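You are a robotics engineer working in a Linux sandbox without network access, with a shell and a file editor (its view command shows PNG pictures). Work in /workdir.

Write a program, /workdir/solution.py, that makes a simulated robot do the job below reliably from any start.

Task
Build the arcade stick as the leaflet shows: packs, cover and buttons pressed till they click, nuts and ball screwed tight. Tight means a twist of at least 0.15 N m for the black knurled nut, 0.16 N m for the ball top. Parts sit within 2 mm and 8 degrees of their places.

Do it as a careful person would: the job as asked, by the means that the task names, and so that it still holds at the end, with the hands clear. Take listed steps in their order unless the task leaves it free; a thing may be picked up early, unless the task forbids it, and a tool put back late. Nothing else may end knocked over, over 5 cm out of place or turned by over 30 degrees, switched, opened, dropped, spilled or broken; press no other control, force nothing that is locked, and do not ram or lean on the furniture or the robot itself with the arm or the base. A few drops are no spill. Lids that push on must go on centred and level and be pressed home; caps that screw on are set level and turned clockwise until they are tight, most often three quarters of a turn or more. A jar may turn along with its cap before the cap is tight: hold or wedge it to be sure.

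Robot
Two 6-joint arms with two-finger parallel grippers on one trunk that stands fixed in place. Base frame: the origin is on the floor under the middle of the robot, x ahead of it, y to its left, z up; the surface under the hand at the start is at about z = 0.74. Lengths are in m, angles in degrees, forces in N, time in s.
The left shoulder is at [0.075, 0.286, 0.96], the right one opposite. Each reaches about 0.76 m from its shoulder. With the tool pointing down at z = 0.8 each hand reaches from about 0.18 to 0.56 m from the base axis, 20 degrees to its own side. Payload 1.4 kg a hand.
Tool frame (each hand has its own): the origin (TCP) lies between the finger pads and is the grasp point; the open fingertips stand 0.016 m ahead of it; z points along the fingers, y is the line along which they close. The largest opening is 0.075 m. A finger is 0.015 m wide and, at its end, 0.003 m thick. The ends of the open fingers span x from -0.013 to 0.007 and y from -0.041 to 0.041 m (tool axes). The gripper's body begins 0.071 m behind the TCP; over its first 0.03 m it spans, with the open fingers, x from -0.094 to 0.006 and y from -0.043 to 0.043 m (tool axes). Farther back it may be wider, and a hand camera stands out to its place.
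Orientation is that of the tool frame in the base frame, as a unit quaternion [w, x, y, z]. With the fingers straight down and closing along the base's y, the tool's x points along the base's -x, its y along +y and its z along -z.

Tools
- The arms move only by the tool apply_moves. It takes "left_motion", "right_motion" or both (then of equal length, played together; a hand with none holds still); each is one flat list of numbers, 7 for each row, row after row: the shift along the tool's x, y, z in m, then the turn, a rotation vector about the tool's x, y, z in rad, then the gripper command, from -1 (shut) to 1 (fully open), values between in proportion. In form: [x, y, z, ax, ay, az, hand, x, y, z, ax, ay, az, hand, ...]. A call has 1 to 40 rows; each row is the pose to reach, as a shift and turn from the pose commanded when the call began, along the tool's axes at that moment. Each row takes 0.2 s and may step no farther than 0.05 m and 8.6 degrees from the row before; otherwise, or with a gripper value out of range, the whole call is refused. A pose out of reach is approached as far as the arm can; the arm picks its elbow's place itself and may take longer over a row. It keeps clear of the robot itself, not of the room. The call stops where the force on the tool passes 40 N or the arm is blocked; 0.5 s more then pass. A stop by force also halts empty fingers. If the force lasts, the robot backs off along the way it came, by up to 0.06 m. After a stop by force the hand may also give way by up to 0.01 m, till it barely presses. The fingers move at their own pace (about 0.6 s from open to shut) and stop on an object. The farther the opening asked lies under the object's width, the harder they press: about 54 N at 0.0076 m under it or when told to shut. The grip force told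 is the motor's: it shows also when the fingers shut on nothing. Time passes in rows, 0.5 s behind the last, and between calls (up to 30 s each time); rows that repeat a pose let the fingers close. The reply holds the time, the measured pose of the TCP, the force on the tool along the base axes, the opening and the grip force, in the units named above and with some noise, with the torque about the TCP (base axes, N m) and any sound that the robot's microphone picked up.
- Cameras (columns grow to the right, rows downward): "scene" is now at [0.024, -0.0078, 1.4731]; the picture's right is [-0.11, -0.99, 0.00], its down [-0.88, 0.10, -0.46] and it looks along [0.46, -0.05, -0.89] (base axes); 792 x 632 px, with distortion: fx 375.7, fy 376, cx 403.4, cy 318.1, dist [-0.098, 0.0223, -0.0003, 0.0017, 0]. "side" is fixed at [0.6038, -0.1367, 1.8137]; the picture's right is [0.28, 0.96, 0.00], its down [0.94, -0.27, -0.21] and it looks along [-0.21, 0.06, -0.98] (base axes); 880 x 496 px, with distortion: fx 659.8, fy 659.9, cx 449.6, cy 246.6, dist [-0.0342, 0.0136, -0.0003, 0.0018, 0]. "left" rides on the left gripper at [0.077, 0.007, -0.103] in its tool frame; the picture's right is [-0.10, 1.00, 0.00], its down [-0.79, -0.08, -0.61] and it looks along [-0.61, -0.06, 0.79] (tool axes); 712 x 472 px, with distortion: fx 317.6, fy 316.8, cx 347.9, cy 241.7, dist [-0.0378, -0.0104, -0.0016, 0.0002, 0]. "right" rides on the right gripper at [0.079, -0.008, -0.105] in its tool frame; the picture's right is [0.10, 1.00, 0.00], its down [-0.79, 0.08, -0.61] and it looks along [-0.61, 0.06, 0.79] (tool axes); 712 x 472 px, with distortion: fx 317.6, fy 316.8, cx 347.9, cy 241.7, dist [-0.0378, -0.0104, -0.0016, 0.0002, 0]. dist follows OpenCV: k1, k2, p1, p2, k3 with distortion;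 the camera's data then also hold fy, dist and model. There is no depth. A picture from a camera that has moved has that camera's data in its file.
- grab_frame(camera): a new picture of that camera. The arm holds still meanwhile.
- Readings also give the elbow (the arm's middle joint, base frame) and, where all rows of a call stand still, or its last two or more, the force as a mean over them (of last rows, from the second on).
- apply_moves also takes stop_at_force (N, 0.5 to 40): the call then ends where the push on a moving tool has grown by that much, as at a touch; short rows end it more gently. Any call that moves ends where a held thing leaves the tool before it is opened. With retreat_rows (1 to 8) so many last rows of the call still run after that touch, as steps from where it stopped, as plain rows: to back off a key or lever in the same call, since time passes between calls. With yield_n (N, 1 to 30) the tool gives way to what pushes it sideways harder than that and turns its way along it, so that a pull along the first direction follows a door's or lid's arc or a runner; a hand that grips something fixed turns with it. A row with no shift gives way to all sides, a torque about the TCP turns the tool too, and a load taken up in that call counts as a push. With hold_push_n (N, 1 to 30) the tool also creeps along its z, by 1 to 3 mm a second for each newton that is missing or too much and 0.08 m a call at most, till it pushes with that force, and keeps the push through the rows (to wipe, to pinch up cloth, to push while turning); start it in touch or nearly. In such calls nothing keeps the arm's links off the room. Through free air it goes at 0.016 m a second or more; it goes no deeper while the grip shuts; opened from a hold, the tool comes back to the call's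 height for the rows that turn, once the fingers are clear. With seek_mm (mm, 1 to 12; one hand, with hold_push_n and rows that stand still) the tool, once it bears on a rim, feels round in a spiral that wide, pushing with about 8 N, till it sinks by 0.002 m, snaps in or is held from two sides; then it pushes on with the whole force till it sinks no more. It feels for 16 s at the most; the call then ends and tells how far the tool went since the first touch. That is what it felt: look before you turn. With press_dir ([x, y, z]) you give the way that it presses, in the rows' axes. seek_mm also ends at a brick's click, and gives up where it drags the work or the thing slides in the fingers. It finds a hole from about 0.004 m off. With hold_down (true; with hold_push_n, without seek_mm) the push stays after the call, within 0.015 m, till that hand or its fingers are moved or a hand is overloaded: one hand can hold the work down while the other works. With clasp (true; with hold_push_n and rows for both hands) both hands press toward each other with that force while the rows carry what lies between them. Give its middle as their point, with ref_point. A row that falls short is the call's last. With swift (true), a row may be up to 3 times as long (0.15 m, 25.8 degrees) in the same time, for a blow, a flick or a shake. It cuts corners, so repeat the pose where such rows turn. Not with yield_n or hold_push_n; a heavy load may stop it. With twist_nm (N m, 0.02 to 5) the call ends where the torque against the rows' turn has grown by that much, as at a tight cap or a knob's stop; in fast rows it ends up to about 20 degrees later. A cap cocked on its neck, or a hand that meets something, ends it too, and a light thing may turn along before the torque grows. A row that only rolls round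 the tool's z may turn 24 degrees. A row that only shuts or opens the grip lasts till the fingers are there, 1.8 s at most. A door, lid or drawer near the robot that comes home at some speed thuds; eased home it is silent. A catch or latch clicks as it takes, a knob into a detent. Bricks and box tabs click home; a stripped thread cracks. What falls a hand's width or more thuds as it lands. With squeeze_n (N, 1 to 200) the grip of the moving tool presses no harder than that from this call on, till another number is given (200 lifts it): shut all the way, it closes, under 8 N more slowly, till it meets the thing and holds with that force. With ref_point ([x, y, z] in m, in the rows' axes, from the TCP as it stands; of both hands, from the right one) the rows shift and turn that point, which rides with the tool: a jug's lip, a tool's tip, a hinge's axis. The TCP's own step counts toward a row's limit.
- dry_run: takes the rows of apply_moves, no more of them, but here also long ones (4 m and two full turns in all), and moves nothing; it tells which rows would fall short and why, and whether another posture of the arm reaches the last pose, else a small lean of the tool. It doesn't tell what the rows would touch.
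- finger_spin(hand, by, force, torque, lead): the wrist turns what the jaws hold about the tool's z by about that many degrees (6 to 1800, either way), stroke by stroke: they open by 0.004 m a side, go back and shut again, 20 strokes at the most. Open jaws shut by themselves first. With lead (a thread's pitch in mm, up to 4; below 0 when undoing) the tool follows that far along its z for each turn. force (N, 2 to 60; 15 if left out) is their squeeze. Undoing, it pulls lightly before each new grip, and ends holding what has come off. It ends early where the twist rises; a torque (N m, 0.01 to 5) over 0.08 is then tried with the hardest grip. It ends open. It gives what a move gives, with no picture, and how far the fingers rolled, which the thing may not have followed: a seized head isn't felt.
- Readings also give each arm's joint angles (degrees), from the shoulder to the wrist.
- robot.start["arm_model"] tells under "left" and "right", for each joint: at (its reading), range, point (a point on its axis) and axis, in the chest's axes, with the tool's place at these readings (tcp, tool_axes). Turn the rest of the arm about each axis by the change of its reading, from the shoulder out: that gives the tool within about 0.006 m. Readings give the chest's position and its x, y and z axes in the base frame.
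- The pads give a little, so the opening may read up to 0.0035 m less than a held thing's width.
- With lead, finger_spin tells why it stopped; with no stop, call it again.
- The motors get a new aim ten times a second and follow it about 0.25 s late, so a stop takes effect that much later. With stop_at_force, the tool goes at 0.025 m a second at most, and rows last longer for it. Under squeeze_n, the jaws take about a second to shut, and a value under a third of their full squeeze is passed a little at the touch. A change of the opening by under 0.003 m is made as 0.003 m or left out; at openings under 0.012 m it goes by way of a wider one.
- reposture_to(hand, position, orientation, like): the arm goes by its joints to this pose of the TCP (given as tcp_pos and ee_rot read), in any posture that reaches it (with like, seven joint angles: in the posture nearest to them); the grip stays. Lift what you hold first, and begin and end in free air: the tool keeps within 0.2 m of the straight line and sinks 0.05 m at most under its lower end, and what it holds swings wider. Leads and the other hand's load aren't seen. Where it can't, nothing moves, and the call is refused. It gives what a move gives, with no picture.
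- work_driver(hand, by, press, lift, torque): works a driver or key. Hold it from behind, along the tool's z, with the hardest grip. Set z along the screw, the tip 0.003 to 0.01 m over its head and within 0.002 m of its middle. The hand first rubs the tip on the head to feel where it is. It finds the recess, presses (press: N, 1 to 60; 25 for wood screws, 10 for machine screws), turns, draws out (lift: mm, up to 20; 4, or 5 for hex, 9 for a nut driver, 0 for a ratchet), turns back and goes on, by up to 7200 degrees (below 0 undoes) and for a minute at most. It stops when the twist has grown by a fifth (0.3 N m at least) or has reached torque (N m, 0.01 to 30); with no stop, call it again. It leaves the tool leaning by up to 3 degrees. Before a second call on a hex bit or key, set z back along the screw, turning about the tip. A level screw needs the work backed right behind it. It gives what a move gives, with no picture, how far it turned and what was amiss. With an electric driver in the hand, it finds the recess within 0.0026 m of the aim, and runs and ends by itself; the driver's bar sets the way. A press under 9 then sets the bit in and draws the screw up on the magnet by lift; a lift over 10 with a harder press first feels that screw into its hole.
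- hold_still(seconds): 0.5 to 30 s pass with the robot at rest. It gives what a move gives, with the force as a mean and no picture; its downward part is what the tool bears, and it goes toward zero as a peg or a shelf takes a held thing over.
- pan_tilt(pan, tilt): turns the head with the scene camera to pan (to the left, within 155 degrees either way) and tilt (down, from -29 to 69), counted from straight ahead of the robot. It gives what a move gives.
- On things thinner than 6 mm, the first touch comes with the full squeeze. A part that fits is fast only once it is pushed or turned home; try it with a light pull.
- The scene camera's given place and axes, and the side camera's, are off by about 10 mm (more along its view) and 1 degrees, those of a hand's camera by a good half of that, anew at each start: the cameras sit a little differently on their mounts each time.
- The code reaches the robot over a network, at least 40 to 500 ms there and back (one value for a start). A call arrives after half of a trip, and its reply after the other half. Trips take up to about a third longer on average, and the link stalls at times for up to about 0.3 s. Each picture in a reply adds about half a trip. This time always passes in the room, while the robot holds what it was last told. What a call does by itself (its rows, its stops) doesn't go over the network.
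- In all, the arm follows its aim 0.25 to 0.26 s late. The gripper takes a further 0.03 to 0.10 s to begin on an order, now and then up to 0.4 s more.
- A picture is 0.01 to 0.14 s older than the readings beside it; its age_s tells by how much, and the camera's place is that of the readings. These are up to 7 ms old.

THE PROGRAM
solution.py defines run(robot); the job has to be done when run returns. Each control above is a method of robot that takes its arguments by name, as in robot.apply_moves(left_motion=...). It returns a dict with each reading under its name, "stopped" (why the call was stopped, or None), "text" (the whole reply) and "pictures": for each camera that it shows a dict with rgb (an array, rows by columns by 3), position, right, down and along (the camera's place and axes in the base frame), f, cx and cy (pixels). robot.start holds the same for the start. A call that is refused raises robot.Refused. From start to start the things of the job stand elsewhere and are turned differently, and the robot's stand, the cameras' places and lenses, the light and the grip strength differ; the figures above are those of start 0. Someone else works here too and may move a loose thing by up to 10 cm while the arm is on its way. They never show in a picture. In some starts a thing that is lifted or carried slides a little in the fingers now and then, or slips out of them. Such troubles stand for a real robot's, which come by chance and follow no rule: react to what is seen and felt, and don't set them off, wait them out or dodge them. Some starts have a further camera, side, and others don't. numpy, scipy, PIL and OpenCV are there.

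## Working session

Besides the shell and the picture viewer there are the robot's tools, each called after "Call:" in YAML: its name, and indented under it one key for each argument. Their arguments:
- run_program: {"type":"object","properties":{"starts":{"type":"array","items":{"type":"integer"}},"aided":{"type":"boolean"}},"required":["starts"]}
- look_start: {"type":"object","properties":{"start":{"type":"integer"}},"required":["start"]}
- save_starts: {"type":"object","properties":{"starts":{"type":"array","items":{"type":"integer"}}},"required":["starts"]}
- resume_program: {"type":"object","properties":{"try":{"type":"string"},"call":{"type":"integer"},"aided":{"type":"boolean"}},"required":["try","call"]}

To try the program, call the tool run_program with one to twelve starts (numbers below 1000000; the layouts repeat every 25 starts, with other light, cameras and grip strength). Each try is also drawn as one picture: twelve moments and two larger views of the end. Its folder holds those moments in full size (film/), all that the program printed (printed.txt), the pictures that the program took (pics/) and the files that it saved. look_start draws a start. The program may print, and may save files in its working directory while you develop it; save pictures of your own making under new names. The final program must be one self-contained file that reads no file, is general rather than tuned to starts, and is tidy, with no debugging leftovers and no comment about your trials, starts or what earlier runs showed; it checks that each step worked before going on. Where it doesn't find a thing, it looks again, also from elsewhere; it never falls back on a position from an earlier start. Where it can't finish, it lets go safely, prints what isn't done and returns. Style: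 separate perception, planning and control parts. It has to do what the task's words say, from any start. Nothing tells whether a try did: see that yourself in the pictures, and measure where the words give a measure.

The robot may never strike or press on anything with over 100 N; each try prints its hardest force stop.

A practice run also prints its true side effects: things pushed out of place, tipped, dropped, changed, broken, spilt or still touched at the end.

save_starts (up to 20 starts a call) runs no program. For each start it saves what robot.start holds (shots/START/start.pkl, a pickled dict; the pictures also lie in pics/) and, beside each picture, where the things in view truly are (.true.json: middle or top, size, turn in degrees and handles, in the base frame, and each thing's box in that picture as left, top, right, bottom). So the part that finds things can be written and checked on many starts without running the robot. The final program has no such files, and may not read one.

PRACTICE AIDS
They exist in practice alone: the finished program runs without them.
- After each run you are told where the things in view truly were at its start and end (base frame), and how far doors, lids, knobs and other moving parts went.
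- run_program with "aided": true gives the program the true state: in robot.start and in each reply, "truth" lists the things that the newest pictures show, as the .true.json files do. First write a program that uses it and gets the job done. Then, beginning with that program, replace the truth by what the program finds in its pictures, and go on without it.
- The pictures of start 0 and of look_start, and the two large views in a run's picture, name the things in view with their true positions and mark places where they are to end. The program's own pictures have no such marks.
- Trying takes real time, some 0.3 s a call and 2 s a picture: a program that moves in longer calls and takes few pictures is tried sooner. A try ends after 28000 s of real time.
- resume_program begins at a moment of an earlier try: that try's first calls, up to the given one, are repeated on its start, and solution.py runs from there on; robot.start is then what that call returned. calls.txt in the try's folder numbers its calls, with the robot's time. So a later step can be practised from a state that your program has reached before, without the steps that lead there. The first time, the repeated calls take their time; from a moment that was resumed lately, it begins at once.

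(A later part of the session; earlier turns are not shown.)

```bash
cd /workdir; cat src/i_planning.py
```

```text
# ======================================================================================================================
# Planning
# ======================================================================================================================

HOVER = 0.035
FINGER_GAP, RELEASE_GAP = 5 * MM, 2.5 * MM
AMPLE_ROOM = 0.02
REGRASP_COST = 6.0
STROKE_STEP, LONGEST_STROKE, STROKE_GAP = 5.0, 170, 7 * MM
PARKED = np.array([-40, 10, 90, 80, 90, -15.0])
TRUNK_PROBES = np.array([sphere for sphere in hand_spheres(0.06) if sphere[2] < -0.03 or sphere[2] > 0.012])


def room_for(frames, spheres, obstacles):
    """For each pose of a set of spheres: the least room beyond each obstacle's margin, and to anything but surfaces."""
    centres, radii = carry(frames, spheres[:, :3]).reshape(-1, 3), np.tile(spheres[:, 3], len(frames))
    owners = np.repeat(np.arange(len(frames)), len(spheres))
    room, elbow_room = np.full((2, len(frames)), AMPLE_ROOM)
    if not len(frames):
        return room, elbow_room
    low, high = centres - radii[:, None], centres + radii[:, None]
    lowest, highest = low.min(0), high.max(0)
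    for obstacle in obstacles:
        start, end = obstacle.low - obstacle.margin - AMPLE_ROOM, obstacle.high + obstacle.margin + AMPLE_ROOM
        if (lowest > end).any() or (highest < start).any():
            continue
        near = np.flatnonzero(low[:, 2] < end[2])
        near = near[((low[near] < end) & (high[near] > start)).all(1)]
        left = obstacle.shape.distance(carry(obstacle.inward, centres[near])) - radii[near] - obstacle.margin
        np.minimum.at(room, owners[near], left)
        if not obstacle.is_surface:
            np.minimum.at(elbow_room, owners[near], left)
    return room, elbow_room


def strain(joints):
    """A cost that grows toward the joints' ends and toward a stretched arm, and is infinite beyond them."""
    margins = np.minimum(joints - JOINT_LIMITS[:, 0], JOINT_LIMITS[:, 1] - joints)
    margins[..., 2] -= 22
    cost = (np.clip(1 - margins / 20, 0, None) ** 2).sum(-1)
    return np.where(margins.min(-1) > 3, cost, np.inf)


def part_spheres(kind):
    corners = kind.shape.corners
    corners = corners[::3] if kind.is_round else np.vstack([corners, kind.shape.edges["point"][::4]])
    return np.c_[corners, np.full(len(corners), 1 * MM)]


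@dataclass
class Choice:
    """A pose, or a run of poses, for a hand."""
    hand: str
    tool: np.ndarray
    cost: float


@dataclass
class Grasp(Choice):
    width: float
    opening: float
    is_rough: bool = False

    def is_like(self, hand, tools):
        distance, angle = gap(self.tool, tools)
        return (self.hand == hand) & (distance < 0.012) & (angle < 17)

    def cost_of_change(self, hand, tools):
        return np.where(self.is_like(hand, tools), gap(tools, self.tool)[1] / 30, 2.5)


def cost_of(choice):
    return choice.cost


class Planner:
    """Chooses poses and paths for one hand."""

    def __init__(self, world, calibration):
        self.world, self.calibration, self.hand = world, calibration, calibration.hand
        self.trunk = [Obstacle(CHEST, np.eye(4), 15 * MM), Obstacle(SHOULDER, pose(place=shoulder_of(self.hand)), 14 * MM)]

    def trunk_room(self, joints):
        return room_for(chain(self.hand, joints)[0], TRUNK_PROBES, self.trunk)[0]

    def reach_costs(self, tools):
        joints = self.calibration.joints(tools, exact=False)
        costs = strain(joints)
        near = np.flatnonzero(np.isfinite(costs) & (place_of(tools @ shift(z=-0.1))[:, 0] < 0.32))
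        room = self.trunk_room(joints[near])
        costs[near] += np.where(room > 0, np.clip(1 - room / 0.01, 0, None) ** 2, np.inf)
        return costs

    def pose_costs(self, tools, opening, obstacles, hover=HOVER):
        """What it costs to come down to each pose from above with the fingers that far apart."""
        costs = np.where(axis_of(tools)[:, 2] < -0.45, 0.0, np.inf)
        for lift in (0, hover):
            alive = np.flatnonzero(np.isfinite(costs))
            costs[alive] += self.reach_costs(moved(tools[alive], lift * Z)) / 2
        spheres = hand_spheres(opening)
        for lift, chosen in ((0, spheres[[0, 3, -1]]), (0, spheres), (hover / 2, spheres), (hover, spheres)):
            alive = np.flatnonzero(np.isfinite(costs))
            room, elbow_room = room_for(moved(tools[alive], lift * Z), chosen, obstacles)
            crowding = 3 * np.clip(1 - elbow_room / 0.008, 0, None) ** 2 * (chosen is spheres) / (1 + 2 * (lift > 0))
            costs[alive] += np.where(room > 0, crowding, np.inf)
        return costs + (angle_between(axis_of(tools), -Z) / 35) ** 2 + 4 * axis_of(tools, 1)[:, 2] ** 2

    def grasp_costs(self, kind, frame, obstacles, grasps=None, widths=None, finger_gap=FINGER_GAP, stroke=0, favoured=None):
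        """For each grasp of a part at this pose: the cost and the tool's pose at the best spin.

        The hand is to be able to turn the part clockwise from there by `stroke` spins. Poses like that of the
        `favoured` grasp are cheaper.
        """
        grasps, widths = (kind.grasps, kind.widths) if grasps is None else (grasps, widths)
        if kind.is_round and abs(frame[2, 2]) < 0.99:
            frame = frame @ turn(Z, np.arctan2(frame[2, 1], frame[2, 0]) / DEG)
        tools = (frame @ kind.spins)[:, None] @ grasps
        costs = np.empty(tools.shape[:2])
        for width in np.unique(widths):
            chosen = widths == width
            costs[:, chosen] = self.pose_costs(tools[:, chosen].reshape(-1, 4, 4), width + 2 * finger_gap,
                                               obstacles).reshape(len(tools), -1)
        costs = np.mean([np.roll(costs, spins, 0) for spins in range(stroke + 1)], 0)
        if favoured is not None:
            costs += favoured.cost_of_change(self.hand, tools)
        best, columns = costs.argmin(0), np.arange(len(grasps))
        return costs[best, columns], tools[best, columns]

    def rough_grasp(self, part, favoured=None):
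        """A grasp that may shut askew and turn the part. It will do to bring the part to a better place."""
        yaw, pitch, roll, bite = grid(np.arange(0, 360, 7.5), np.arange(-45, 61, 7.5), (-12, 0, 12), (4, 2, 0.5)).T
        kind, attitudes = part.kind, tool_pose(np.zeros(3), yaw, pitch) @ turn(X, roll)
        corners, closings = carry(part.frame, kind.shape.corners), axis_of(attitudes, 1)
        along = closings @ corners.T
        touched = [side * along > (side * along).max(1, keepdims=True) - 1 * MM for side in (1, -1)]
        middles = np.mean([chosen @ corners / chosen.sum(1, keepdims=True) for chosen in touched], 0)
        tools = moved(attitudes, middles) @ shift(0.3 * bite * MM, 0, bite * MM - FINGERTIP)
        proper = np.unique(axis_of(products(part.frame @ kind.spins, kind.grasps), 1).round(3), axis=0)
        costs = np.arccos(abs(closings @ unit(proper).T).max(1).clip(0, 1)) / DEG / 12 + (4 - bite) / 2
        openings = np.ceil(np.ptp(along, axis=1) / MM + 7) * MM
        costs[openings > FULL_OPENING] = np.inf
        for opening in np.unique(openings[np.isfinite(costs)]):
            costs[openings == opening] += self.pose_costs(tools[openings == opening], opening, self.world.obstacles(self.hand, part))
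        if favoured is not None:
            costs += favoured.cost_of_change(self.hand, tools)
        best = costs.argmin()
        return Grasp(self.hand, tools[best], costs[best], np.ptp(along[best]), openings[best], is_rough=True)

    def raised(self, joints, lift):
        """The posture that much higher: straight up where that is in reach, else tipped back at the shoulder."""
        tool = chain(self.hand, joints)[0]
        higher = solve_joints(self.hand, moved(tool, lift * Z))
        if strain(higher) < strain(joints) + 0.5:
            return higher
        return joints - np.eye(6)[1] * lift / max(0.2, norm((place_of(tool) - shoulder_of(self.hand))[:2])) / DEG

    def path(self, start, goal, spheres, but=None):
        """Joint postures from one to another, over whatever lies between."""
        obstacles, best = self.world.obstacles(self.hand, but), None
        for lift in (0, 0.02, 0.04, 0.06, 0.09, 0.12, 0.16, 0.2):
            first, last = self.raised(start, lift), self.raised(goal, lift)
            count = int(abs(last - first).max() / 1.5) + 2
            postures = np.linspace(first, last, count)
            room = np.minimum(room_for(self.calibration.tool(postures), spheres, obstacles)[0], self.trunk_room(postures) + 0.01)
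            wanted = np.minimum(0.015, np.minimum(room[0] + 0.002 * np.arange(count), room[-1] + 0.002 * np.arange(count)[::-1]))
            shortfall = (np.maximum(wanted, 0.004) - 0.001 - room).max()
            if best is None or shortfall < best[0]:
                best = shortfall, lift, first, last
            if shortfall <= 0:
                break
        _, lift, first, last = best
        return [first, last, goal] if lift else [goal]

    def practice_views(self, joints, count):
        """Postures that differ widely and all show the case, in a handy order."""
        yaw, pitch, lean, side, distance = grid(np.arange(0, 360, 20), range(-20, 51, 14), (-22, 0, 22), (-0.08, 0, 0.08), (0.2, 0.26)).T
        attitudes, eye = tool_pose(np.zeros(3), yaw, pitch) @ turn(X, lean), place_of(self.calibration.mount())
        sights = eye + np.outer(distance, [-np.sin(17 * DEG), 0, np.cos(17 * DEG)])
        targets = carry(self.world.case, np.outer(side, Y) - 0.01 * X)
        tools = moved(attitudes, targets - (attitudes[:, :3, :3] @ sights[..., None])[..., 0])
        postures = self.calibration.joints(tools, exact=False)
        usable = (self.reach_costs(tools) < 0.5) & (angle_between(place_of(tools @ pose(place=eye)) - targets, Z) < 42)
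        spheres = hand_spheres(FULL_OPENING) + [0, 0, 0, 0.02]
        postures = postures[usable][room_for(tools[usable], spheres, self.world.obstacles(self.hand))[0] > 0.015]
        scaled = postures / [20, 25, 25, 30, 15, 60]
        chosen = [norm(scaled - scaled.mean(0)).argmin()]
        while len(chosen) < count:
            chosen.append(norm(scaled[:, None] - scaled[chosen]).min(1).argmax())
        tour = [joints]
        while chosen:
            tour.append(postures[chosen.pop(int(abs(postures[chosen] - tour[-1]).max(1).argmin()))])
        return tour[1:]

    def cheapest_with_room(self, tools, costs, joints, spheres, room, but=None):
        """The poses in reach that leave this much room, cheapest first, and their costs with the way there."""
        costs = costs + self.reach_costs(tools)
        costs += np.nan_to_num(abs(self.calibration.joints(tools, exact=False) - joints).max(1)) / 120
        order = np.argsort(costs)[:min(400, np.isfinite(costs).sum())]
        order = order[room_for(tools[order], spheres, self.world.obstacles(self.hand, but))[0] > room]
        return tools[order], costs[order]

    def viewpoint(self, target, joints, distance, slant, toward=Z, avoid=(), but=None):
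        """A pose from which the hand's camera sees a point at a slant to `toward`, and not as the eyes in `avoid` did."""
        yaw, pitch, ahead, scale = grid(np.arange(0, 360, 15), np.arange(-22.5, 76, 7.5), (9, 17, 25), (1, 1.25, 1.6)).T
        attitudes, eye = tool_pose(np.zeros(3), yaw, pitch), place_of(self.calibration.mount())
        sights = eye + (distance * scale)[:, None] * np.c_[-np.sin(ahead * DEG), 0 * ahead, np.cos(ahead * DEG)]
        tools = moved(attitudes, target - (attitudes[:, :3, :3] @ sights[..., None])[..., 0])
        backs = place_of(tools @ pose(place=eye)) - target
        costs = ((angle_between(backs, toward) - slant) / 15) ** 2 + 3 * (scale - 1) + abs(ahead - 17) / 40
        for other in avoid:
            costs += 6 * np.exp(-(angle_between(backs, other - target) / 35) ** 2)
        tools, costs = self.cheapest_with_room(tools, costs, joints, hand_spheres(FULL_OPENING), 0.012, but)
        if not len(tools):
            return Choice(self.hand, None, np.inf)
        lines = target + (place_of(tools @ pose(place=eye))[:, None] - target) * np.linspace(0.08, 0.9, 14)[:, None]
        room = room_for(pose(place=lines.reshape(-1, 3)), np.zeros((1, 4)), self.world.obstacles(self.hand, but) + self.trunk)[0]
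        costs += 8 * np.clip(1 - room.reshape(-1, 14).min(1) / 0.008, 0, 2)
        return Choice(self.hand, tools[costs.argmin()], costs.min())

    def showing_pose(self, in_hand, joints, spheres):
        """A pose, low in front of the robot, in which the underside of a held part faces the other arm."""
        side = SIDES[self.hand]
        x, z, yaw, pitch, roll = grid((0.3, 0.36), (0.87, 0.9), range(0, 360, 15), range(15, 91, 15), range(-90, 181, 45)).T
        tools = tool_pose(np.c_[x, np.full(len(x), 0.03 * side), z], yaw, pitch) @ turn(Z, roll)
        costs = (angle_between(-axis_of(tools @ in_hand), [0, -side, -0.25]) / 15) ** 2 + z / 0.05
        costs[axis_of(tools)[:, 1] * side > 0.1] = np.inf
        tools, costs = self.cheapest_with_room(tools, costs, joints, spheres, 0.015)
        return Choice(self.hand, tools[costs.argmin()], costs.min()) if len(tools) else Choice(self.hand, None, np.inf)

    def pressing_pose(self, part, joints):
        """A pose in which the shut fingertips touch the middle of a part's top."""
        top = place_of(part.frame) + part.kind.shape.corners[:, 2].max() * Z
        tools = tool_pose(top, *grid(np.arange(0, 360, 15), np.arange(-45, 46, 7.5)).T) @ shift(0, 0, -FINGERTIP)
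        costs = self.pose_costs(moved(tools, 4 * MM * Z), 0, self.world.obstacles(self.hand, part), 0.02)
        costs += (angle_between(axis_of(tools), -Z) / 20) ** 2
        costs += np.nan_to_num(abs(self.calibration.joints(tools, exact=False) - joints).max(1)) / 60
        return Choice(self.hand, tools[costs.argmin()], costs.min())

    def turning_costs(self, tools, opening, part):
        """The fingertips may pass things closely; the rest of the hand swings wider and is given more room."""
        spheres = hand_spheres(opening)
        spheres[:, 3] += np.interp(spheres[:, 2], (-8 * MM, 10 * MM), (3 * MM, -1 * MM))
        room = room_for(tools, spheres, self.world.obstacles(self.hand, part))[0]
        return np.where(room > 0, self.reach_costs(tools), np.inf)

    def first_stroke(self, part, frame, in_hand, opening):
        """The poses through which a part that is at `frame` can be turned clockwise in the grasp that brought it."""
        tools = frame @ turn(Z, -np.arange(0, 220, STROKE_STEP)) @ inverse(in_hand)
        return tools[:max(2, np.argmin(np.r_[np.isfinite(self.turning_costs(tools, opening, part)), False]))]

    def best_stroke(self, part, thread):
        """The poses of a clockwise sweep of the fingers round a mounted part, where there is most room for it."""
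        best, point = Choice(self.hand, None, np.inf), place_of(part.frame) + thread.height * MM * Z
        for lean in (0, 7.5, -7.5, 15, -15, 22.5, -22.5, 30, -30, 37.5):
            tools = pose(place=point) @ turn(Z, -np.arange(0, 720, STROKE_STEP)) @ pinch(thread.bite, 180 - lean)
            costs = self.turning_costs(tools, thread.width * MM + 2 * STROKE_GAP, part) + self.reach_costs(moved(tools, 0.025 * Z))
            edges = np.flatnonzero(np.diff(np.r_[False, np.isfinite(costs), False])).reshape(-1, 2)
            for start, end in edges[np.diff(edges)[:, 0] > 5]:
                cost = 1000 / (STROKE_STEP * (end - start - 1)) + costs[start:end].mean() / 2 + abs(lean) / 15
                spare = max(0, int(end - start - LONGEST_STROKE / STROKE_STEP) // 2)
                best = min(best, Choice(self.hand, tools[start + spare:end - spare], cost), key=cost_of)
        return best


class Route:
    """How a part gets to its seat: at once, or by being set down on the mat and taken again in another grasp."""

    def __init__(self, world, planners, part, step):
        self.world, self.planners, self.part, self.kind, self.step = world, planners, part, part.kind, step
        self.seat_costs, self.stations, self.tables, self.values = {}, None, {}, None

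    def obstacles(self, hand):
        return self.world.obstacles(hand, self.part)

    def at_seat(self, hand, grasps=None, widths=None):
        stroke = 3 if isinstance(self.step.fastening, Thread) else 0
        costs, tools = map(np.array, zip(*[
            self.planners[hand].grasp_costs(self.kind, self.world.case @ arrival, self.obstacles(hand), grasps, widths,
                                            RELEASE_GAP, stroke) for arrival in self.step.arrivals()]))
        costs = 1.5 * costs + np.array(self.step.tilts)[:, None] / 3
        best, columns = costs.argmin(0), np.arange(costs.shape[1])
        return costs[best, columns], tools[best, columns]

    def free_spots(self):
        """Roomy places on the mat, within easy reach of either hand or of both."""
        half = self.kind.shape.corners.max(0)[:2].min()
        spots = grid(*(np.arange(low + half + 0.012, high - half - 0.011, 0.012) for low, high in MAT_AREA.T), [0.0])
        spots = carry(self.world.bench, spots) * [1, 1, 0] + (MAT_TOP + 0.004) * Z
        upright = [obstacle for obstacle in self.world.obstacles(but=self.part) if obstacle.shape not in (MAT, TABLE)]
        room = np.min([obstacle.shape.distance(carry(obstacle.inward, spots)) for obstacle in upright], 0) - half
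        base = np.where(room > 0.012, 3 * np.clip(1 - room / 0.05, 0, None) ** 2, np.inf)
        base += norm(spots - place_of(self.part.frame)) + norm(spots - place_of(self.world.case @ self.step.seat))
        reach = [((norm((spots - shoulder_of(hand))[:, :2]) - 0.4) / 0.08) ** 2 for hand in SIDES]
        chosen = []
        for costs in (sum(reach), *reach, sum(reach), *reach):
            costs = costs + base + sum(np.where(norm(spots - spot) < 0.06, np.inf, 0) for spot in chosen)
            if np.isfinite(costs.min()):
                chosen.append(spots[costs.argmin()])
        return chosen

    def find_stations(self):
        """Resting poses on the mat, each with what is left to do from there."""
        kind, frames, risks = self.kind, [], []
        overturned = angle_between(axis_of(self.part.frame), Z) > 15
        for spot, (index, rest) in itertools.product(self.free_spots(), enumerate(kind.rests)):
            up = axis_of(rest)[2]
            if index == 0 or overturned and up > -0.99:
                yaws = [0] if index == 0 and kind.is_round else np.arange(0, kind.period if index == 0 else 360, 30)
                frames += [self.world.resting(kind, turn(Z, yaw) @ rest, spot) for yaw in yaws]
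                risks += [1.5 * bool(index)] * len(yaws)
        frames, risks = np.reshape(frames, (-1, 4, 4)), np.array(risks)
        fits = room_for(frames, part_spheres(kind), self.world.obstacles(but=self.part))[1] > 0.005
        fits &= room_for(moved(frames, 0.01 * Z), part_spheres(kind), self.world.obstacles(but=self.part))[0] > 0.005
        self.stations, risks = frames[fits], risks[fits]
        self.tables = {hand: np.reshape([planner.grasp_costs(kind, frame, self.obstacles(hand))[0] for frame in self.stations],
                                        (-1, len(kind.grasps))) for hand, planner in self.planners.items()}
        self.values = np.full(len(self.stations), np.inf)
        for _ in range(4):
            self.values = REGRASP_COST + risks + np.min([(table + kind.costs + self.costs_to_go(hand)).min(1)
                                                         for hand, table in self.tables.items()], 0)

    def costs_to_go(self, hand):
        if hand not in self.seat_costs:
            self.seat_costs[hand] = self.at_seat(hand)[0]
        if self.stations is None or not len(self.stations):
            return self.seat_costs[hand]
        return np.minimum(self.seat_costs[hand], (self.tables[hand] + self.values[:, None]).min(0))

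    def grasp(self, favoured=None):
        """The best first grasp, or None. Where none fits, the fingers open less, or take the part roughly."""
        for finger_gap in () if favoured and favoured.is_rough else (FINGER_GAP, RELEASE_GAP):
            picks = [(hand, *planner.grasp_costs(self.kind, self.part.frame, self.obstacles(hand), finger_gap=finger_gap, favoured=favoured))
                     for hand, planner in self.planners.items()]
            picks = [pick for pick in picks if np.isfinite(pick[1]).any()]
            while picks:
                best = min((self.best_of(*pick, finger_gap) for pick in picks), key=cost_of)
                if best.cost < REGRASP_COST + 1 or self.stations is not None:
                    if np.isfinite(best.cost):
                        return best
                    break
                self.find_stations()
        best = min((planner.rough_grasp(self.part, favoured) for planner in self.planners.values()), key=cost_of)
        return best if np.isfinite(best.cost) else None

    def best_of(self, hand, costs, tools, finger_gap):
        """Of one hand's grasps, the one with the cheapest way on."""
        costs = costs + self.kind.costs + self.costs_to_go(hand)
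        best = costs.argmin()
        width = self.kind.widths[best]
        return Grasp(hand, tools[best], costs[best], width, width + 2 * finger_gap)

    def to_seat(self, hand, grasp, width):
        (cost,), (tool,) = self.at_seat(hand, grasp[None], np.array([width]))
        return Choice(hand, tool, cost)

    def to_station(self, hand, grasp, width):
        if self.stations is None:
            self.find_stations()
        best = Choice(hand, None, np.inf)
        for frame, value in sorted(zip(self.stations, np.minimum(self.values, 100)), key=lambda item: item[1]):
            if value < best.cost:
                (cost,), (tool,) = self.planners[hand].grasp_costs(self.kind, moved(frame, 1.5 * MM * Z), self.obstacles(hand),
                                                                   grasp[None], np.array([width]), RELEASE_GAP)
                best = min(best, Choice(hand, tool, cost + value), key=cost_of)
        return best

    def to_mat(self, hand, spheres):
        """A pose low over the mat in which to let go of the part, however it is held."""
        attitudes = tool_pose(np.zeros(3), *grid(np.arange(0, 360, 30), np.arange(-30, 46, 15)).T)
        depths = (spheres[:, 3] - carry(attitudes, spheres[:, :3])[..., 2]).max(1) + 2 * MM
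        tools = products(pose(place=np.array(self.free_spots()) * [1, 1, 0] + MAT_TOP * Z), moved(attitudes, np.outer(depths, Z)))
        costs = self.planners[hand].reach_costs(tools) + angle_between(axis_of(tools), -Z) / 30
        costs[room_for(tools, spheres, self.obstacles(hand))[0] < 0] = np.inf
        return Choice(hand, tools[costs.argmin()], costs.min())
```

```bash
cd /workdir; cat src/j_control.py
```

```text
# ======================================================================================================================
# Control
# ======================================================================================================================

STIFFNESS = np.array([80, 80, 80, 10, 10, 10]) * DEG
FRICTION = np.array([0.27, 0.9, 0.58, 0.66, 0.58, 0.38])
SAG = np.array([0.0, 0.15, 0.08, 0.06, 0.0, 0.02])
BACKLASH = 0.14
ROW_SHIFT, ROW_TURN, SWIFT_TURN, ROWS_PER_CALL = 0.048, 8.4, 20.0, 40
SHAKE = np.array([1, -1, 1, 1, 1, 1]) * FRICTION
FULL_SQUEEZE, MOST_PUSH = 200, 31
FREE_AIR = 0.93


def shaken(postures, first, last):
    """Aims that swing round the postures by some times the joints' friction, so that the joints don't stick."""
    swings = np.linspace(first, last, len(postures)) * (-1) ** np.arange(len(postures))
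    return postures - SAG + swings[:, None] * SHAKE


def settling(posture):
    """Aims that bring the joints to rest right on a posture."""
    return [*shaken(np.tile(posture, (10, 1)), 1.9, 0.7), posture - SAG]


class Mishap(Exception):
    """Something did not go as planned, and the step has to be taken up again."""


class Arm:
    """Drives one arm by its joints. They are soft and they stick, so where they are differs from their aim."""

    def __init__(self, robot, hand):
        self.robot, self.hand, self.clicks = robot, hand, 0
        self.read(robot.start)
        self.aim, self.aim_known, self.opening_aim, self.travel = self.joints, False, FULL_OPENING, np.zeros(6)

    def read(self, reply):
        """Takes the joint angles, and makes them finer by the tool's pose, which is told with more digits."""
        rough = np.delete(reply[f"{self.hand}_joint angles"], 2)
        rotation = Rotation.from_quat(np.roll(reply[f"{self.hand}_ee_rot"], -1)).as_matrix()
        miss = offset_of(pose(rotation, reply[f"{self.hand}_tcp_pos"]), chain(self.hand, rough)[0])
        weights = np.repeat([1 / 3e-5, 1 / 6e-4], 3)
        slopes = np.vstack([jacobian(self.hand, rough) * DEG * weights[:, None], np.eye(6) / 0.03])
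        self.joints = rough + np.linalg.lstsq(slopes, np.r_[miss * weights, np.zeros(6)], rcond=None)[0]
        self.opening, self.reply = reply[f"{self.hand}_gripper_width"], reply
        self.clicks += any(line.startswith("heard") and ("snap" in line or "click" in line)
                           for line in reply.get("text", "").splitlines())

    def rows(self, aims, openings, most_turn):
        """The aims with their openings, in steps that are short enough for a row."""
        rows = [np.r_[self.aim, self.opening_aim]]
        for aim, opening in zip(aims, openings):
            for count in itertools.count(1):
                steps = np.linspace(rows[-1][:6], aim, count + 1)
                tools = chain(self.hand, steps)[0]
                shifts, turns = gap(tools[:-1], tools[1:])
                if shifts.max() < ROW_SHIFT and turns.max() < most_turn:
                    break
            rows += [np.r_[step, np.clip(opening, 0, FULL_OPENING)] for step in steps[1:]]
        return np.array(rows[1:])

    def play(self, aims, opening=None, **options):
        """Goes through the aims with one opening, or with one for each; tells whether it got to the end."""
        if not np.isfinite(aims).all():
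            raise Mishap(f"a pose is out of the {self.hand} arm's reach")
        openings = np.broadcast_to(self.opening_aim if opening is None else opening, len(aims))
        rows = self.rows(aims, openings, SWIFT_TURN if options.get("swift") else ROW_TURN)
        for chunk in np.split(rows, range(ROWS_PER_CALL, len(rows), ROWS_PER_CALL)):
            steps = untwist(inverse(chain(self.hand, self.aim)[0]) @ chain(self.hand, chunk[:, :6])[0])
            motion, joints = np.c_[steps, 2 * chunk[:, 6] / FULL_OPENING - 1].ravel().tolist(), self.joints
            self.read(self.robot.apply_moves(**{f"{self.hand}_motion": motion}, **options))
            note("play", hand=self.hand, aims=chunk, joints=self.joints, options=options, text=self.reply["text"], stopped=self.reply["stopped"])  # dev
            self.aim, self.opening_aim = chunk[-1, :6], chunk[-1, 6]
            if self.reply["stopped"] or "out of reach" in self.reply["text"]:
                self.aim, self.aim_known = self.joints, False
                return False
            for aim in chunk[:, :6]:
                joints, before = np.clip(joints, aim - FRICTION, aim + FRICTION), joints
                self.travel = np.clip(self.travel + (joints - before) / BACKLASH, -1, 1)
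        return True

    def follow(self, aims, opening=None, **options):
        if not self.play(aims, opening, **options):
            raise Mishap(f"the {self.hand} arm was stopped: {self.reply['stopped'] or 'out of reach'}")

    def find_aim(self):
        """Aims at where the arm is. Rows build on the last aim, so that small errors add up; this command does not."""
        posture = np.clip(self.joints, JOINT_LIMITS[:, 0] + 1, JOINT_LIMITS[:, 1] - 1)
        tool = chain(self.hand, posture)[0]
        quaternion = np.roll(Rotation.from_matrix(tool[:3, :3]).as_quat(), 1)
        try:
            self.read(self.robot.reposture_to(hand=self.hand, position=place_of(tool).tolist(),
                                              orientation=quaternion.tolist(), like=np.insert(posture, 2, 0).tolist()))
        except self.robot.Refused as refusal:
            say("REFUSED", refusal)  # dev
            return
        note("find_aim", hand=self.hand, aims=posture[None], joints=self.joints, text=self.reply["text"], stopped=self.reply["stopped"])  # dev
        self.aim, self.aim_known = posture, True

    def lead(self, postures):
        """The aims that pull the joints through the postures against their friction."""
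        steps = np.diff(np.vstack([self.joints, postures]), axis=0)
        heading, aims = np.zeros(6), []
        for posture, step in zip(postures, steps):
            heading = np.clip(heading + step / 0.3, -1, 1)
            aims.append(posture - SAG + FRICTION * heading)
        return np.array(aims)

    def bearing(self, posture, force):
        """The aim at which the tool, held up at `posture`, pushes down with a force."""
        return posture - force * jacobian(self.hand, posture)[2] / STIFFNESS


class Hand:
    """An arm with its camera and its calibration: it moves the fingers to where they truly are to be."""

    def __init__(self, robot, name, world):
        self.robot, self.name, self.world = robot, name, world
        self.arm = Arm(robot, name)
        picture, tool = Picture(robot.start["pictures"][name]), chain(name, self.arm.joints)[0]
        self.calibration = Calibration(name, inverse(tool) @ picture.told)
        self.calibration.add_fingers(picture, fit_fingers(picture, tool, self.arm.opening))
        self.planner = Planner(world, self.calibration)
        self.correction = np.eye(4)
        self.part, self.in_hand, self.surety, self.width = None, np.eye(4), 0.0, 0.0

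    @property
    def tool(self):
        return self.correction @ self.calibration.tool(self.arm.joints, self.arm.travel)

    @property
    def load(self):
        """The pose of the held part."""
        return self.tool @ self.in_hand

    def joints_at(self, tools):
        return self.calibration.joints(inverse(self.correction) @ tools) - self.calibration.terms[12:18] * self.arm.travel

    def spheres(self, opening=0.0):
        spheres = hand_spheres(max(self.arm.opening, opening))
        if self.part is None:
            return spheres
        load = part_spheres(self.part.kind)
        return np.vstack([spheres, np.c_[carry(self.in_hand, load[:, :3]), load[:, 3]]])

    def hulls(self):
        return [carry(self.tool, hull) for hull in hand_hulls(self.arm.opening)]

    def look(self, case_in_doubt=False):
        """A picture with its camera's true pose. What it shows of the case also improves the calibration, unless the
        case turns out to have been pushed."""
        arm, calibration, world = self.arm, self.calibration, self.world
        picture = Picture(self.robot.grab_frame(camera=self.name)["pictures"][self.name])
        self.correction = np.eye(4)
        picture.camera = self.tool @ calibration.mount()
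        picture.free = picture.without(self.hulls(), 3)
        if self.part is not None:
            self.part.frame = self.load
        free = picture.without(world.hulls(unchecked=False), 4)
        fit = fit_case(picture, free, world.case) if len(calibration.sightings) > 2 else None
        if fit is None and len(calibration.sightings) < 6:
            fit = fit_case(picture, free, search_case(picture, free, world.case, 0.06, range(-6, 7, 3), (-0.015, 0, 0.015)))
        elif case_in_doubt:
            fit = fit_case(picture, picture.free, search_case(picture, picture.free, world.case, 0.06, range(-20, 21, 2)))
            pushed = fit and pushed_case(fit, world.case)
            if pushed is not None:
                world.move_case(pushed)
        predicted = picture.camera  # dev
        if fit is not None:
            camera, covariance = camera_from_case(picture, fit, world.case)
            calibration.add_camera(arm.joints, arm.travel, camera, covariance)
            expected = self.tool @ calibration.mount()
            picture.camera = nudged(expected, POSE_NOISE @ np.linalg.solve(POSE_NOISE + covariance, offset_of(camera, expected)))
            self.correction = picture.camera @ inverse(expected)
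        picture.tool = self.tool
        note("look", picture=picture, hand=self.name, joints=arm.joints, travel=arm.travel, predicted=predicted, opening=arm.opening, seen=fit and (camera, covariance, fit.support, fit.count))  # dev
        return picture

    # Moves ------------------------------------------------------------------------------------------------------------

    def go_by_joints(self, goal, opening=None):
        """A free move, over whatever lies between; it pauses at the corners so as not to cut them."""
        if not np.isfinite(goal).all():
            raise Mishap(f"a pose is out of the {self.name} arm's reach")
        if not self.arm.aim_known:
            self.arm.find_aim()
        self.correction = np.eye(4)
        self.world.raised_hands.pop(self.name, None)
        corners = self.planner.path(self.arm.joints, goal, self.spheres(opening or 0), self.part)
        self.arm.follow(np.repeat(corners, 2, 0), opening, swift=self.part is None)

    def go(self, tool, opening=None):
        self.go_by_joints(self.calibration.joints(tool), opening)

    def approach(self, tool, height, opening=None):
        """A free move to that high over a pose, ready for fine work."""
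        self.go_by_joints(self.planner.raised(self.calibration.joints(tool), height), opening)
        self.arm.find_aim()

    def is_parked(self):
        return abs(self.arm.joints - PARKED).max() < 5

    def park(self):
        if not self.is_parked():
            self.go_by_joints(PARKED)

    def glide(self, *goals, opening=None, step=7 * MM, settle=False):
        """A slow move in straight lines."""
        tools = [self.tool]
        for goal in goals:
            distance, angle = gap(tools[-1], goal)
            count = int(max(distance / step, angle / 5)) + 1
            tools += list(between(tools[-1], goal, np.arange(1, count + 1) / count))
        postures = self.joints_at(np.array(tools[1:]))
        aims = self.arm.lead(postures)
        self.arm.follow([*aims[:-1], *settling(postures[-1])] if settle else aims, opening)

    def come_down(self, tool, height, opening):
        """Comes down to a pose from that high over it, and makes sure that the fingers have got there."""
        for goals in ([moved(tool, height * Z), tool], [tool], [tool]):
            self.glide(*goals, opening=opening, settle=True)
            miss = offset_of(self.tool, tool)[:3]
            say("at grasp", offset_of(self.tool, tool) / PU)  # dev
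            if abs(miss[2]) < 1.5 * MM and norm(miss[:2]) < 2.5 * MM or norm(miss) > 8 * MM:
                break
            self.arm.find_aim()
        if norm(miss) > 4 * MM:
            raise Mishap(f"something is in the way of the {self.name} hand")

    def rising(self, height):
        lifts = np.linspace(0, height, int(height / 0.012) + 2)[1:]
        return self.arm.lead(np.array([self.planner.raised(self.arm.joints, lift) for lift in lifts]))

    def rise(self, height=HOVER):
        self.arm.follow(self.rising(height))

    def grip(self, opening, **options):
        self.arm.play([self.arm.aim], opening, **options)

    # Handling a part --------------------------------------------------------------------------------------------------

    def pick(self, part, grasp):
        """Comes down from over a part, shuts on it, and lifts it."""
        self.come_down(grasp.tool, 0.8 * HOVER, grasp.opening)
        in_hand = inverse(grasp.tool) @ part.frame
        in_hand = moved(in_hand, (carry(inverse(self.tool), place_of(part.frame)) - place_of(in_hand)) * [1, 0, 1])
        self.grip(0, squeeze_n=FULL_SQUEEZE)
        say("gripped", self.arm.opening, self.arm.reply[self.name + "_grasp_force"], grasp.width)  # dev
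        self.in_hand, self.surety, self.width, part.views = in_hand, 0.0, grasp.width, []
        if grasp.is_rough:
            self.width = max(self.arm.opening + 1.5 * MM, 9 * MM)
        if not self.has_width():
            self.grip(grasp.opening)
            raise Mishap(f"the fingers missed the {part.kind.name}")
        self.part, part.state = part, "held"
        self.rise()

    def has_width(self):
        return -4.5 * MM < self.arm.opening - self.width < 2.5 * MM

    def check_hold(self):
        """Looks at how the part sits between the fingers; tells whether that is much as it was thought to."""
        if not self.has_width():
            raise Mishap(f"the {self.part.kind.name} has left the fingers")
        before = self.in_hand
        self.in_hand, self.surety = fit_held(self.look(), self.part.kind, before, self.surety)
        distance, angle = gap(before, self.in_hand)
        return distance < 3 * MM and angle < 5

    def let_go(self, state, frame):
        part, self.part = self.part, None
        part.state, part.frame = state, frame
        self.grip(self.width + 2 * RELEASE_GAP)

    def lower(self, frame, top, bottom):
        """Shakes the held part down from one height over `frame` to another, so that it finds its way in."""
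        postures = self.joints_at(moved(frame, np.outer(np.linspace(top, bottom, 16), Z)) @ inverse(self.in_hand))
        self.arm.follow([postures[0], *shaken(np.vstack([postures[:1]] * 4 + [postures]), 1.6, 1.6),
                         postures[-1] + 0.5 * FRICTION * np.sign(postures[-1] - postures[0])])

    def push(self, least, clicks):
        """Pushes down harder and harder till the arm has heard more than so many clicks, and eases off."""
        arm, touch = self.arm, self.arm.joints
        start = self.tool  # dev
        for force in [*np.arange(least, MOST_PUSH - 2, 5), MOST_PUSH]:
            if arm.clicks > clicks or not arm.play(np.linspace(arm.aim, arm.bearing(touch, force), 4)[1:]):
                break
            say("push", force, offset_of(self.tool, start) / PU, arm.reply[self.name + "_wrist_force"])  # dev
        arm.play(np.linspace(arm.aim, (touch + arm.joints) / 2, 5)[1:])

    def is_held_down(self):
        """Tries with a light pull whether the held part is fast."""
        start, height = self.arm.joints, self.tool[2, 3]
        self.arm.play(self.rising(10 * MM))
        fast = self.tool[2, 3] - height < 5.5 * MM
        say("pull", (self.tool[2, 3] - height) / MM, self.arm.reply[self.name + "_wrist_force"])  # dev
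        if fast:
            self.arm.play(np.linspace(self.arm.aim, start, 3)[1:])
        return fast

    def wind(self, tools):
        """Turns the held part through the poses under a light push."""
        self.arm.play([self.arm.bearing(aim, 3) for aim in self.arm.lead(self.joints_at(tools))])

    def stroke(self, tools, thread):
        """Goes back through the poses with the fingers open, shuts them, and turns.

        Gives the angle that the fingers turned, and whether the part withstood the twist.
        """
        arm, self.width = self.arm, thread.width * MM
        arm.find_aim()
        postures = self.joints_at(tools[np.linspace(0, len(tools) - 1, len(tools) // 4 + 2).round().astype(int)])
        back = postures[norm(postures - arm.joints).argmin()::-1]
        going, turning = np.split(arm.lead(np.vstack([back, postures[[0, 0]], postures])), [len(back) + 3])
        arm.follow([arm.aim, *going], [self.width + 2 * STROKE_GAP] * len(going) + [0], swift=True, squeeze_n=thread.squeeze)
        if not self.has_width():
            raise Mishap("the fingers missed what they were to turn")
        start = offset_of(self.tool, tools[0])[:3] / MM  # dev
        through = arm.play(turning, swift=True, twist_nm=thread.twist)
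        angle = STROKE_STEP * gap(tools, self.tool)[1].argmin()
        say("stroke", angle, through, "lag", arm.aim - arm.joints, arm.reply[self.name + "_ft_torque"], arm.reply[self.name + "_wrist_force"], arm.opening, start, offset_of(self.tool, tools[-1])[:3] / MM)  # dev
        return angle, not through

    def recover(self):
        """Gets clear after a mishap. A part that is no longer between the fingers will have to be looked for."""
        if self.part is not None:
            self.grip(0, squeeze_n=FULL_SQUEEZE)
            if not self.has_width():
                self.part.frame = self.load
                self.world.lose(self.part)
                self.part = None
        if self.part is None:
            self.grip(self.arm.opening + 2 * RELEASE_GAP)
        self.arm.play(self.rising(np.clip(FREE_AIR - self.tool[2, 3], 0, 0.045)))
```

```bash
cd /workdir; cat src/k_scout.py; cat src/f_calibration.py
```

```text
# ======================================================================================================================
# The job: finding the case and the parts
# ======================================================================================================================

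HEAD_POSES = [(0, 58), (15, 52), (-15, 52), (0, 66)]
CLOSE_VIEW, WIDE_VIEW = 0.155, 0.26


class Crew:
    """The two hands. One works while the other keeps out of its way."""

    def __init__(self, robot, world):
        self.hands = {name: Hand(robot, name, world) for name in SIDES}
        self.planners = {name: hand.planner for name, hand in self.hands.items()}

    def use(self, name):
        for other in self.hands.values():
            if other.name != name:
                other.park()
        return self.hands.get(name)

    def park(self):
        self.use(None)

    def recover(self):
        for hand in self.hands.values():
            if not hand.is_parked():
                hand.recover()

    def other(self, hand):
        return next(other for other in self.hands.values() if other is not hand)

    def holder(self):
        return next((hand for hand in self.hands.values() if hand.part is not None), None)

    def best(self, propose, what):
        """The hand that has the better proposal, and its pose."""
        choice = min((propose(hand) for hand in self.hands.values()), key=cost_of)
        if not np.isfinite(choice.cost):
            raise Mishap(f"no hand can {what}")
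        return self.use(choice.hand), choice.tool


class Scout:
    """Keeps the world up to date: it takes pictures where they are needed."""

    def __init__(self, robot, world, crew):
        self.robot, self.world, self.crew = robot, world, crew
        self.head_poses = itertools.cycle(HEAD_POSES)

    def scene_picture(self):
        """A picture of the whole bench, with its camera placed by the case. The first one tells where the case is."""
        self.crew.park()
        for pan, tilt in itertools.islice(self.head_poses, len(HEAD_POSES)):
            self.robot.pan_tilt(pan=pan, tilt=tilt)
            picture = Picture(self.robot.grab_frame(camera="scene")["pictures"]["scene"])
            guess = search_case(picture, picture.free, shift(0.475, 0, CASE_TOP), 0.25, range(-6, 7, 3))
            fit = fit_pose(CASE_FACE, [(picture, picture.free)], guess, belief(15, 1), reaches=(3, 2, 2))
            say("case", place_of(fit.frame) / MM, "support %.2f" % fit.support)  # dev
            if self.world.case is None and fit.support > 0.4:
                self.world.set_bench(standing(fit.frame))
                note("case", case=self.world.case)  # dev
            if self.world.case is not None and gap(fit.frame, self.world.case)[0] < 0.05:
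                picture.camera = self.world.case @ inverse(fit.frame) @ picture.camera
                self.world.leaflet = find_leaflet(picture, self.world.bench)
                note("scene", picture=picture)  # dev
                return picture
        raise Mishap("the case was not found")

    def find_parts_afresh(self):
        picture = self.scene_picture()
        self.world.forget_loose_parts()
        find_parts(self.world, picture, self.world.lacking(self.world.parts), 0.15)

    def survey(self):
        """Finds the case and the parts roughly, and calibrates each arm on the case."""
        self.find_parts_afresh()
        for name in SIDES:
            hand = self.crew.use(name)
            for posture in hand.planner.practice_views(hand.arm.joints, 6):
                hand.go_by_joints(posture)
                hand.look()
            if len(hand.calibration.sightings) < 4:
                raise Mishap(f"the {name} hand's camera did not find the case")

    def face(self, target, distance, slant, avoid=(), but=None):
        """Brings the camera of the handier hand to bear on a point."""
        hand, tool = self.crew.best(lambda hand: hand.planner.viewpoint(target, hand.arm.joints, distance, slant, Z, avoid, but),
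                                    "look there")
        hand.go(tool, FULL_OPENING)
        return hand

    def check_case(self):
        self.face(place_of(self.world.case), WIDE_VIEW, 15).look(case_in_doubt=True)

    def examine(self, picture, part):
        """Brings a loose part and its neighbours up to date from a close view; tells whether the part is there."""
        overview = Overview(self.world, picture)
        there = identify(overview, part)
        for other in self.world.loose_parts():
            if other is not part and not other.views and other in self.world.parts and shows_well(picture, other, part):
                if not identify(overview, other) and other.support < 0.4:
                    self.world.parts.remove(other)
        return there

    def inspect(self, part):
        """Looks at a loose part from close by, and again from elsewhere unless it plainly stands there."""
        part.views, eyes, misses = [], [], 0
        while misses < 3 and len(eyes) < 5:
            picture = self.face(place_of(part.frame), CLOSE_VIEW + part.kind.shape.radius, 28, eyes, part).look()
            eyes.append(picture.eye)
            if not self.examine(picture, part):
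                misses += 1
            elif not part.rivals and len(part.views) >= self.world.views_needed(part):
                break
        if not part.views:
            self.world.blanks.append((part.kind, place_of(part.frame)))
            self.world.lose(part)

    def confirmed(self, kind, seat):
        """Inspects the loose parts that may be of this kind, till one is."""
        while True:
            candidates = [part for part in self.world.loose_parts()
                          if part.kind is kind or not part.views and part.kind in self.world.lookalikes(kind)]
            if not candidates:
                return None
            part = min(candidates, key=lambda part: (part.kind is not kind, part.setbacks, gap(part.frame, seat)[0]))
            self.inspect(part)
            if part.views and part.kind is kind:
                return part

    def search_pictures(self, kind):
        """Pictures of where such a part was last, of the whole bench, and of each stretch of it from close by."""
        last_places = [self.world.last_places.pop(kind)] if kind in self.world.last_places else []
        yield from self.wide_views(last_places)
        yield self.scene_picture(), 0.15
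        yield from self.wide_views(self.world.stretches())

    def wide_views(self, places):
        for place in places:
            try:
                yield self.face(np.r_[place[:2], self.world.floor(place)], WIDE_VIEW, 10).look(), 0.3
            except Mishap:
                self.crew.recover()

    def locate(self, kind, seat):
        """A loose part of this kind that has just been seen from close by."""
        part, pictures = self.confirmed(kind, seat), self.search_pictures(kind)
        while part is None:
            picture, least_score = next(pictures, (None, None))
            if picture is None:
                self.world.forget_loose_parts()
                raise Mishap(f"no {kind.name} was found")
            find_parts(self.world, picture, self.world.lacking(self.world.parts), least_score)
            part = self.confirmed(kind, seat)
        return part

    def show(self, hand):
        """Shows the held ball to the other hand's camera to find its bore; tells whether it was found."""
        viewer, part = self.crew.other(hand), hand.part
        for _ in range(3):
            showing = hand.planner.showing_pose(hand.in_hand, hand.arm.joints, hand.spheres())
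            if showing.tool is None:
                break
            hand.go(showing.tool)
            part.frame, self.world.raised_hands[hand.name] = hand.load, hand.tool
            view = viewer.planner.viewpoint(place_of(part.frame), viewer.arm.joints, 0.2, 20, -axis_of(part.frame))
            if view.tool is None:
                break
            viewer.go(view.tool, FULL_OPENING)
            picture = viewer.look()
            in_front = [hull for hull in hand.hulls()
                        if norm(hull.mean(0) - picture.eye) < norm(place_of(part.frame) - picture.eye) - 8 * MM]
            found = find_bore(part, picture, picture.without(in_front, 4), 10 * MM)
            hand.in_hand = pose((inverse(hand.tool) @ part.frame)[:3, :3], place_of(hand.in_hand))
            viewer.park()
            if found:
                return True
        return False
# ======================================================================================================================
# Perception: the case, and the arms' calibration against it
# ======================================================================================================================

LOOSE_BELIEF = belief(30, 10)
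POSE_NOISE = np.diag(np.r_[[0.4 * MM] * 3, [0.08 * DEG] * 3] ** 2)


def local_contrast(image, free):
    def smooth(width):
        return cv2.GaussianBlur(image * free, (0, 0), width) / (cv2.GaussianBlur(free, (0, 0), width) + 1e-4)
    return np.clip(smooth(1) - smooth(5), -0.5, 0.5) * free


def search_case(picture, free, guess, reach, yaws, lifts=(0.0,)):
    """Matches the pattern of the case's holes in a view from above that is made from the picture."""
    cell, half = 2 * MM, np.array([58, 85])
    pattern = np.full(2 * half + 1, 0.4, np.float32)
    for index, outline in enumerate([CASE_RIM] + CASE_HOLES[:-2]):
        cv2.fillConvexPoly(pattern, np.round((outline * MM / cell + half)[:, ::-1] * 16).astype(np.int32),
                           float(index == 0), shift=4)
    pattern = local_contrast(pattern, np.ones_like(pattern))
    extra = int(reach / cell)
    xs, ys = (np.arange(-n - extra, n + extra + 1) * cell for n in half)
    plane = grid(xs, ys, [0.0]).reshape(len(xs), len(ys), 3)
    grey, found = np.log(picture.light.mean(-1) + 0.02) / 2, []
    for yaw, lift in itertools.product(yaws, lifts):
        frame = guess @ turn(Z, yaw) @ shift(z=lift)
        pixels = picture.project(carry(frame, plane))
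        view = local_contrast(sample(grey, pixels), picture.is_free(pixels, free).astype(np.float32))
        scores = cv2.matchTemplate(view, pattern, cv2.TM_CCORR)
        row, column = np.unravel_index(scores.argmax(), scores.shape)
        found.append((scores.max(), frame @ shift((row - extra) * cell, (column - extra) * cell)))
    return max(found, key=lambda item: item[0])[1]


def fit_case(picture, free, guess, reaches=(8, 5, 3, 2, 2)):
    fit = fit_pose(CASE_FACE, [(picture, free)], guess, LOOSE_BELIEF, reaches=reaches)
    return fit if fit.support > 0.55 and fit.count > 70 else None


def standing(case):
    """The pose of the case when it stands level on the mat."""
    return shift(*place_of(case)[:2], CASE_TOP) @ turn(Z, np.arctan2(case[1, 0], case[0, 0]) / DEG)


def pushed_case(fit, case):
    """The pose to which the case has been pushed according to a fit, or None if it may well be where it was."""
    offset = np.linalg.solve(fit.information + belief((10, 10, 1), (0.25, 0.25, 3)), fit.information @ offset_of(fit.frame, case))
    is_pushed = norm(offset[:2]) > 3 * MM or abs(offset[5]) > 0.7 * DEG
    return standing(nudged(case, offset)) if is_pushed else None


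def find_leaflet(picture, bench):
    """The leaflet stands behind the case, a little to either side."""
    def contrast(frame):
        edges, _, pixels, across = picture.edge_lines(LEAFLET_SIDES, frame)
        sides = sample(picture.light, pixels - across), sample(picture.light, pixels + across)
        return np.clip(contrast_of(*sides, edges["tint"]), 0, 1).mean()
    return max(bench @ LEAFLET_POSE @ shift(y=np.arange(-30, 31) * MM), key=contrast)


def camera_from_case(picture, fit, case):
    """The camera's pose that puts the fitted case at its known place, and the covariance of that pose."""
    lever = np.eye(6)
    lever[:3, 3:] = np.cross(np.eye(3), picture.eye - place_of(fit.frame)).T
    covariance = lever @ np.linalg.inv(fit.information + LOOSE_BELIEF) @ lever.T
    return case @ inverse(fit.frame) @ picture.camera, covariance


def fit_fingers(picture, tool, opening):
    """Where the fingers truly are in the hand's camera; `tool` is where they are told to be."""
    shape, free = finger_outline(opening), picture.free
    starts = [moved(tool, depth * axis_of(picture.camera)) for depth in np.arange(-20, 21, 4) * MM]
    _, frame = max((best_shift(shape, picture, free, start, 28, 1.5) for start in starts), key=lambda item: item[0])
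    return fit_pose(shape, [(picture, free)], frame, belief(8, 0.6), pose(tool[:3, :3], place_of(frame)), (4, 3, 2, 2, 2))


class Calibration:
    """Where one arm's fingers and camera truly are for a reading of its joints.

    The terms are the joints' zero errors, their give under load and their play, and small poses of the shoulder,
    the fingers and the camera. They are fitted to all that the hand's camera has seen of the case and the fingers.
    """

    POSE_UNITS = np.array([MM] * 3 + [DEG] * 3)
    EXPECTED = np.r_[np.zeros(6), [0.07, 0.04, 0.08, 0.33, 0.42, 0.3], [-0.14, -0.04, -0.01, -0.03, -0.07, -0.04],
                     -0.8 * DEG * np.eye(6)[4], np.zeros(12)]
    SPREADS = np.r_[[1, 1, 1, 3, 3, 3], [0.02, 0.03, 0.04, 0.12, 0.12, 0.1], [0.02] * 6,
                    [18, 15, 5, 0.4, 0.5, 0.8] * POSE_UNITS, [1, 1, 1, 0.2, 0.2, 0.2] * POSE_UNITS,
                    [5, 5, 8, 0.5, 0.5, 0.5] * POSE_UNITS]

    def __init__(self, hand, told_mount):
        self.hand, self.told_mount = hand, told_mount
        self.terms = self.EXPECTED.copy()
        self.sightings, self.finger_sightings = [], []

    def footing(self, terms):
        return about(shoulder_of(self.hand), twist(terms[..., 18:24]))

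    def mount(self, terms=None):
        return self.told_mount @ twist((self.terms if terms is None else terms)[..., 30:36])

    def tool(self, joints, travel=0.0, terms=None):
        """`travel` tells which way each joint last went, from -1 to 1."""
        terms = self.terms if terms is None else terms
        true = joints + terms[..., :6] + terms[..., 6:12] * gravity_torques(self.hand, joints) + terms[..., 12:18] * travel
        return self.footing(terms) @ chain(self.hand, true)[0] @ twist(terms[..., 24:30])

    def joints(self, tool, exact=True):
        true = solve_joints(self.hand, inverse(self.footing(self.terms)) @ tool @ inverse(twist(self.terms[24:30])))
        joints = true - self.terms[:6]
        return joints - self.terms[6:12] * gravity_torques(self.hand, np.nan_to_num(joints)) if exact else joints

    def add_fingers(self, picture, fit):
        root = np.linalg.cholesky(fit.information + belief(50, 20)).T
        self.finger_sightings.append((picture.camera, fit.frame, root))
        self.refit()

    def add_camera(self, joints, travel, camera, covariance):
        root = np.linalg.cholesky(np.linalg.inv(covariance + POSE_NOISE)).T
        self.sightings = self.sightings[:24] + self.sightings[24:][-30:] + [(joints, travel, camera, root)]
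        self.refit()

    def misfits(self, terms):
        """Groups of whitened misfits, for each row of `terms`."""
        groups = [offset_of(camera @ inverse(self.mount(terms)), fingers) @ root.T
                  for camera, fingers, root in self.finger_sightings]
        groups = np.stack(groups, 1) if groups else np.zeros((len(terms), 0, 6))
        if self.sightings:
            joints, travel, cameras, roots = map(np.array, zip(*self.sightings))
            predicted = self.tool(joints, travel, terms[:, None]) @ self.mount(terms[:, None])
            groups = np.concatenate([groups, (roots @ offset_of(predicted, cameras)[..., None])[..., 0]], 1)
        return groups

    def refit(self):
        probes = np.vstack([np.zeros(36), np.eye(36)]) * 1e-3 * self.SPREADS
        for rounds in range(8):
            groups = self.misfits(self.terms + probes)
            weights = np.ones(groups.shape[1]) if rounds == 0 else 1 / np.sqrt(1 + dot(groups[0], groups[0]) / 30)
            groups = (groups * weights[:, None]).reshape(len(probes), -1)
            slopes = (groups[1:] - groups[0]) / 1e-3
            step = -np.linalg.solve(slopes @ slopes.T + np.eye(36),
                                    slopes @ groups[0] + (self.terms - self.EXPECTED) / self.SPREADS)
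            self.terms = self.terms + step * self.SPREADS
            if rounds and abs(step).max() < 0.02:
                break
```

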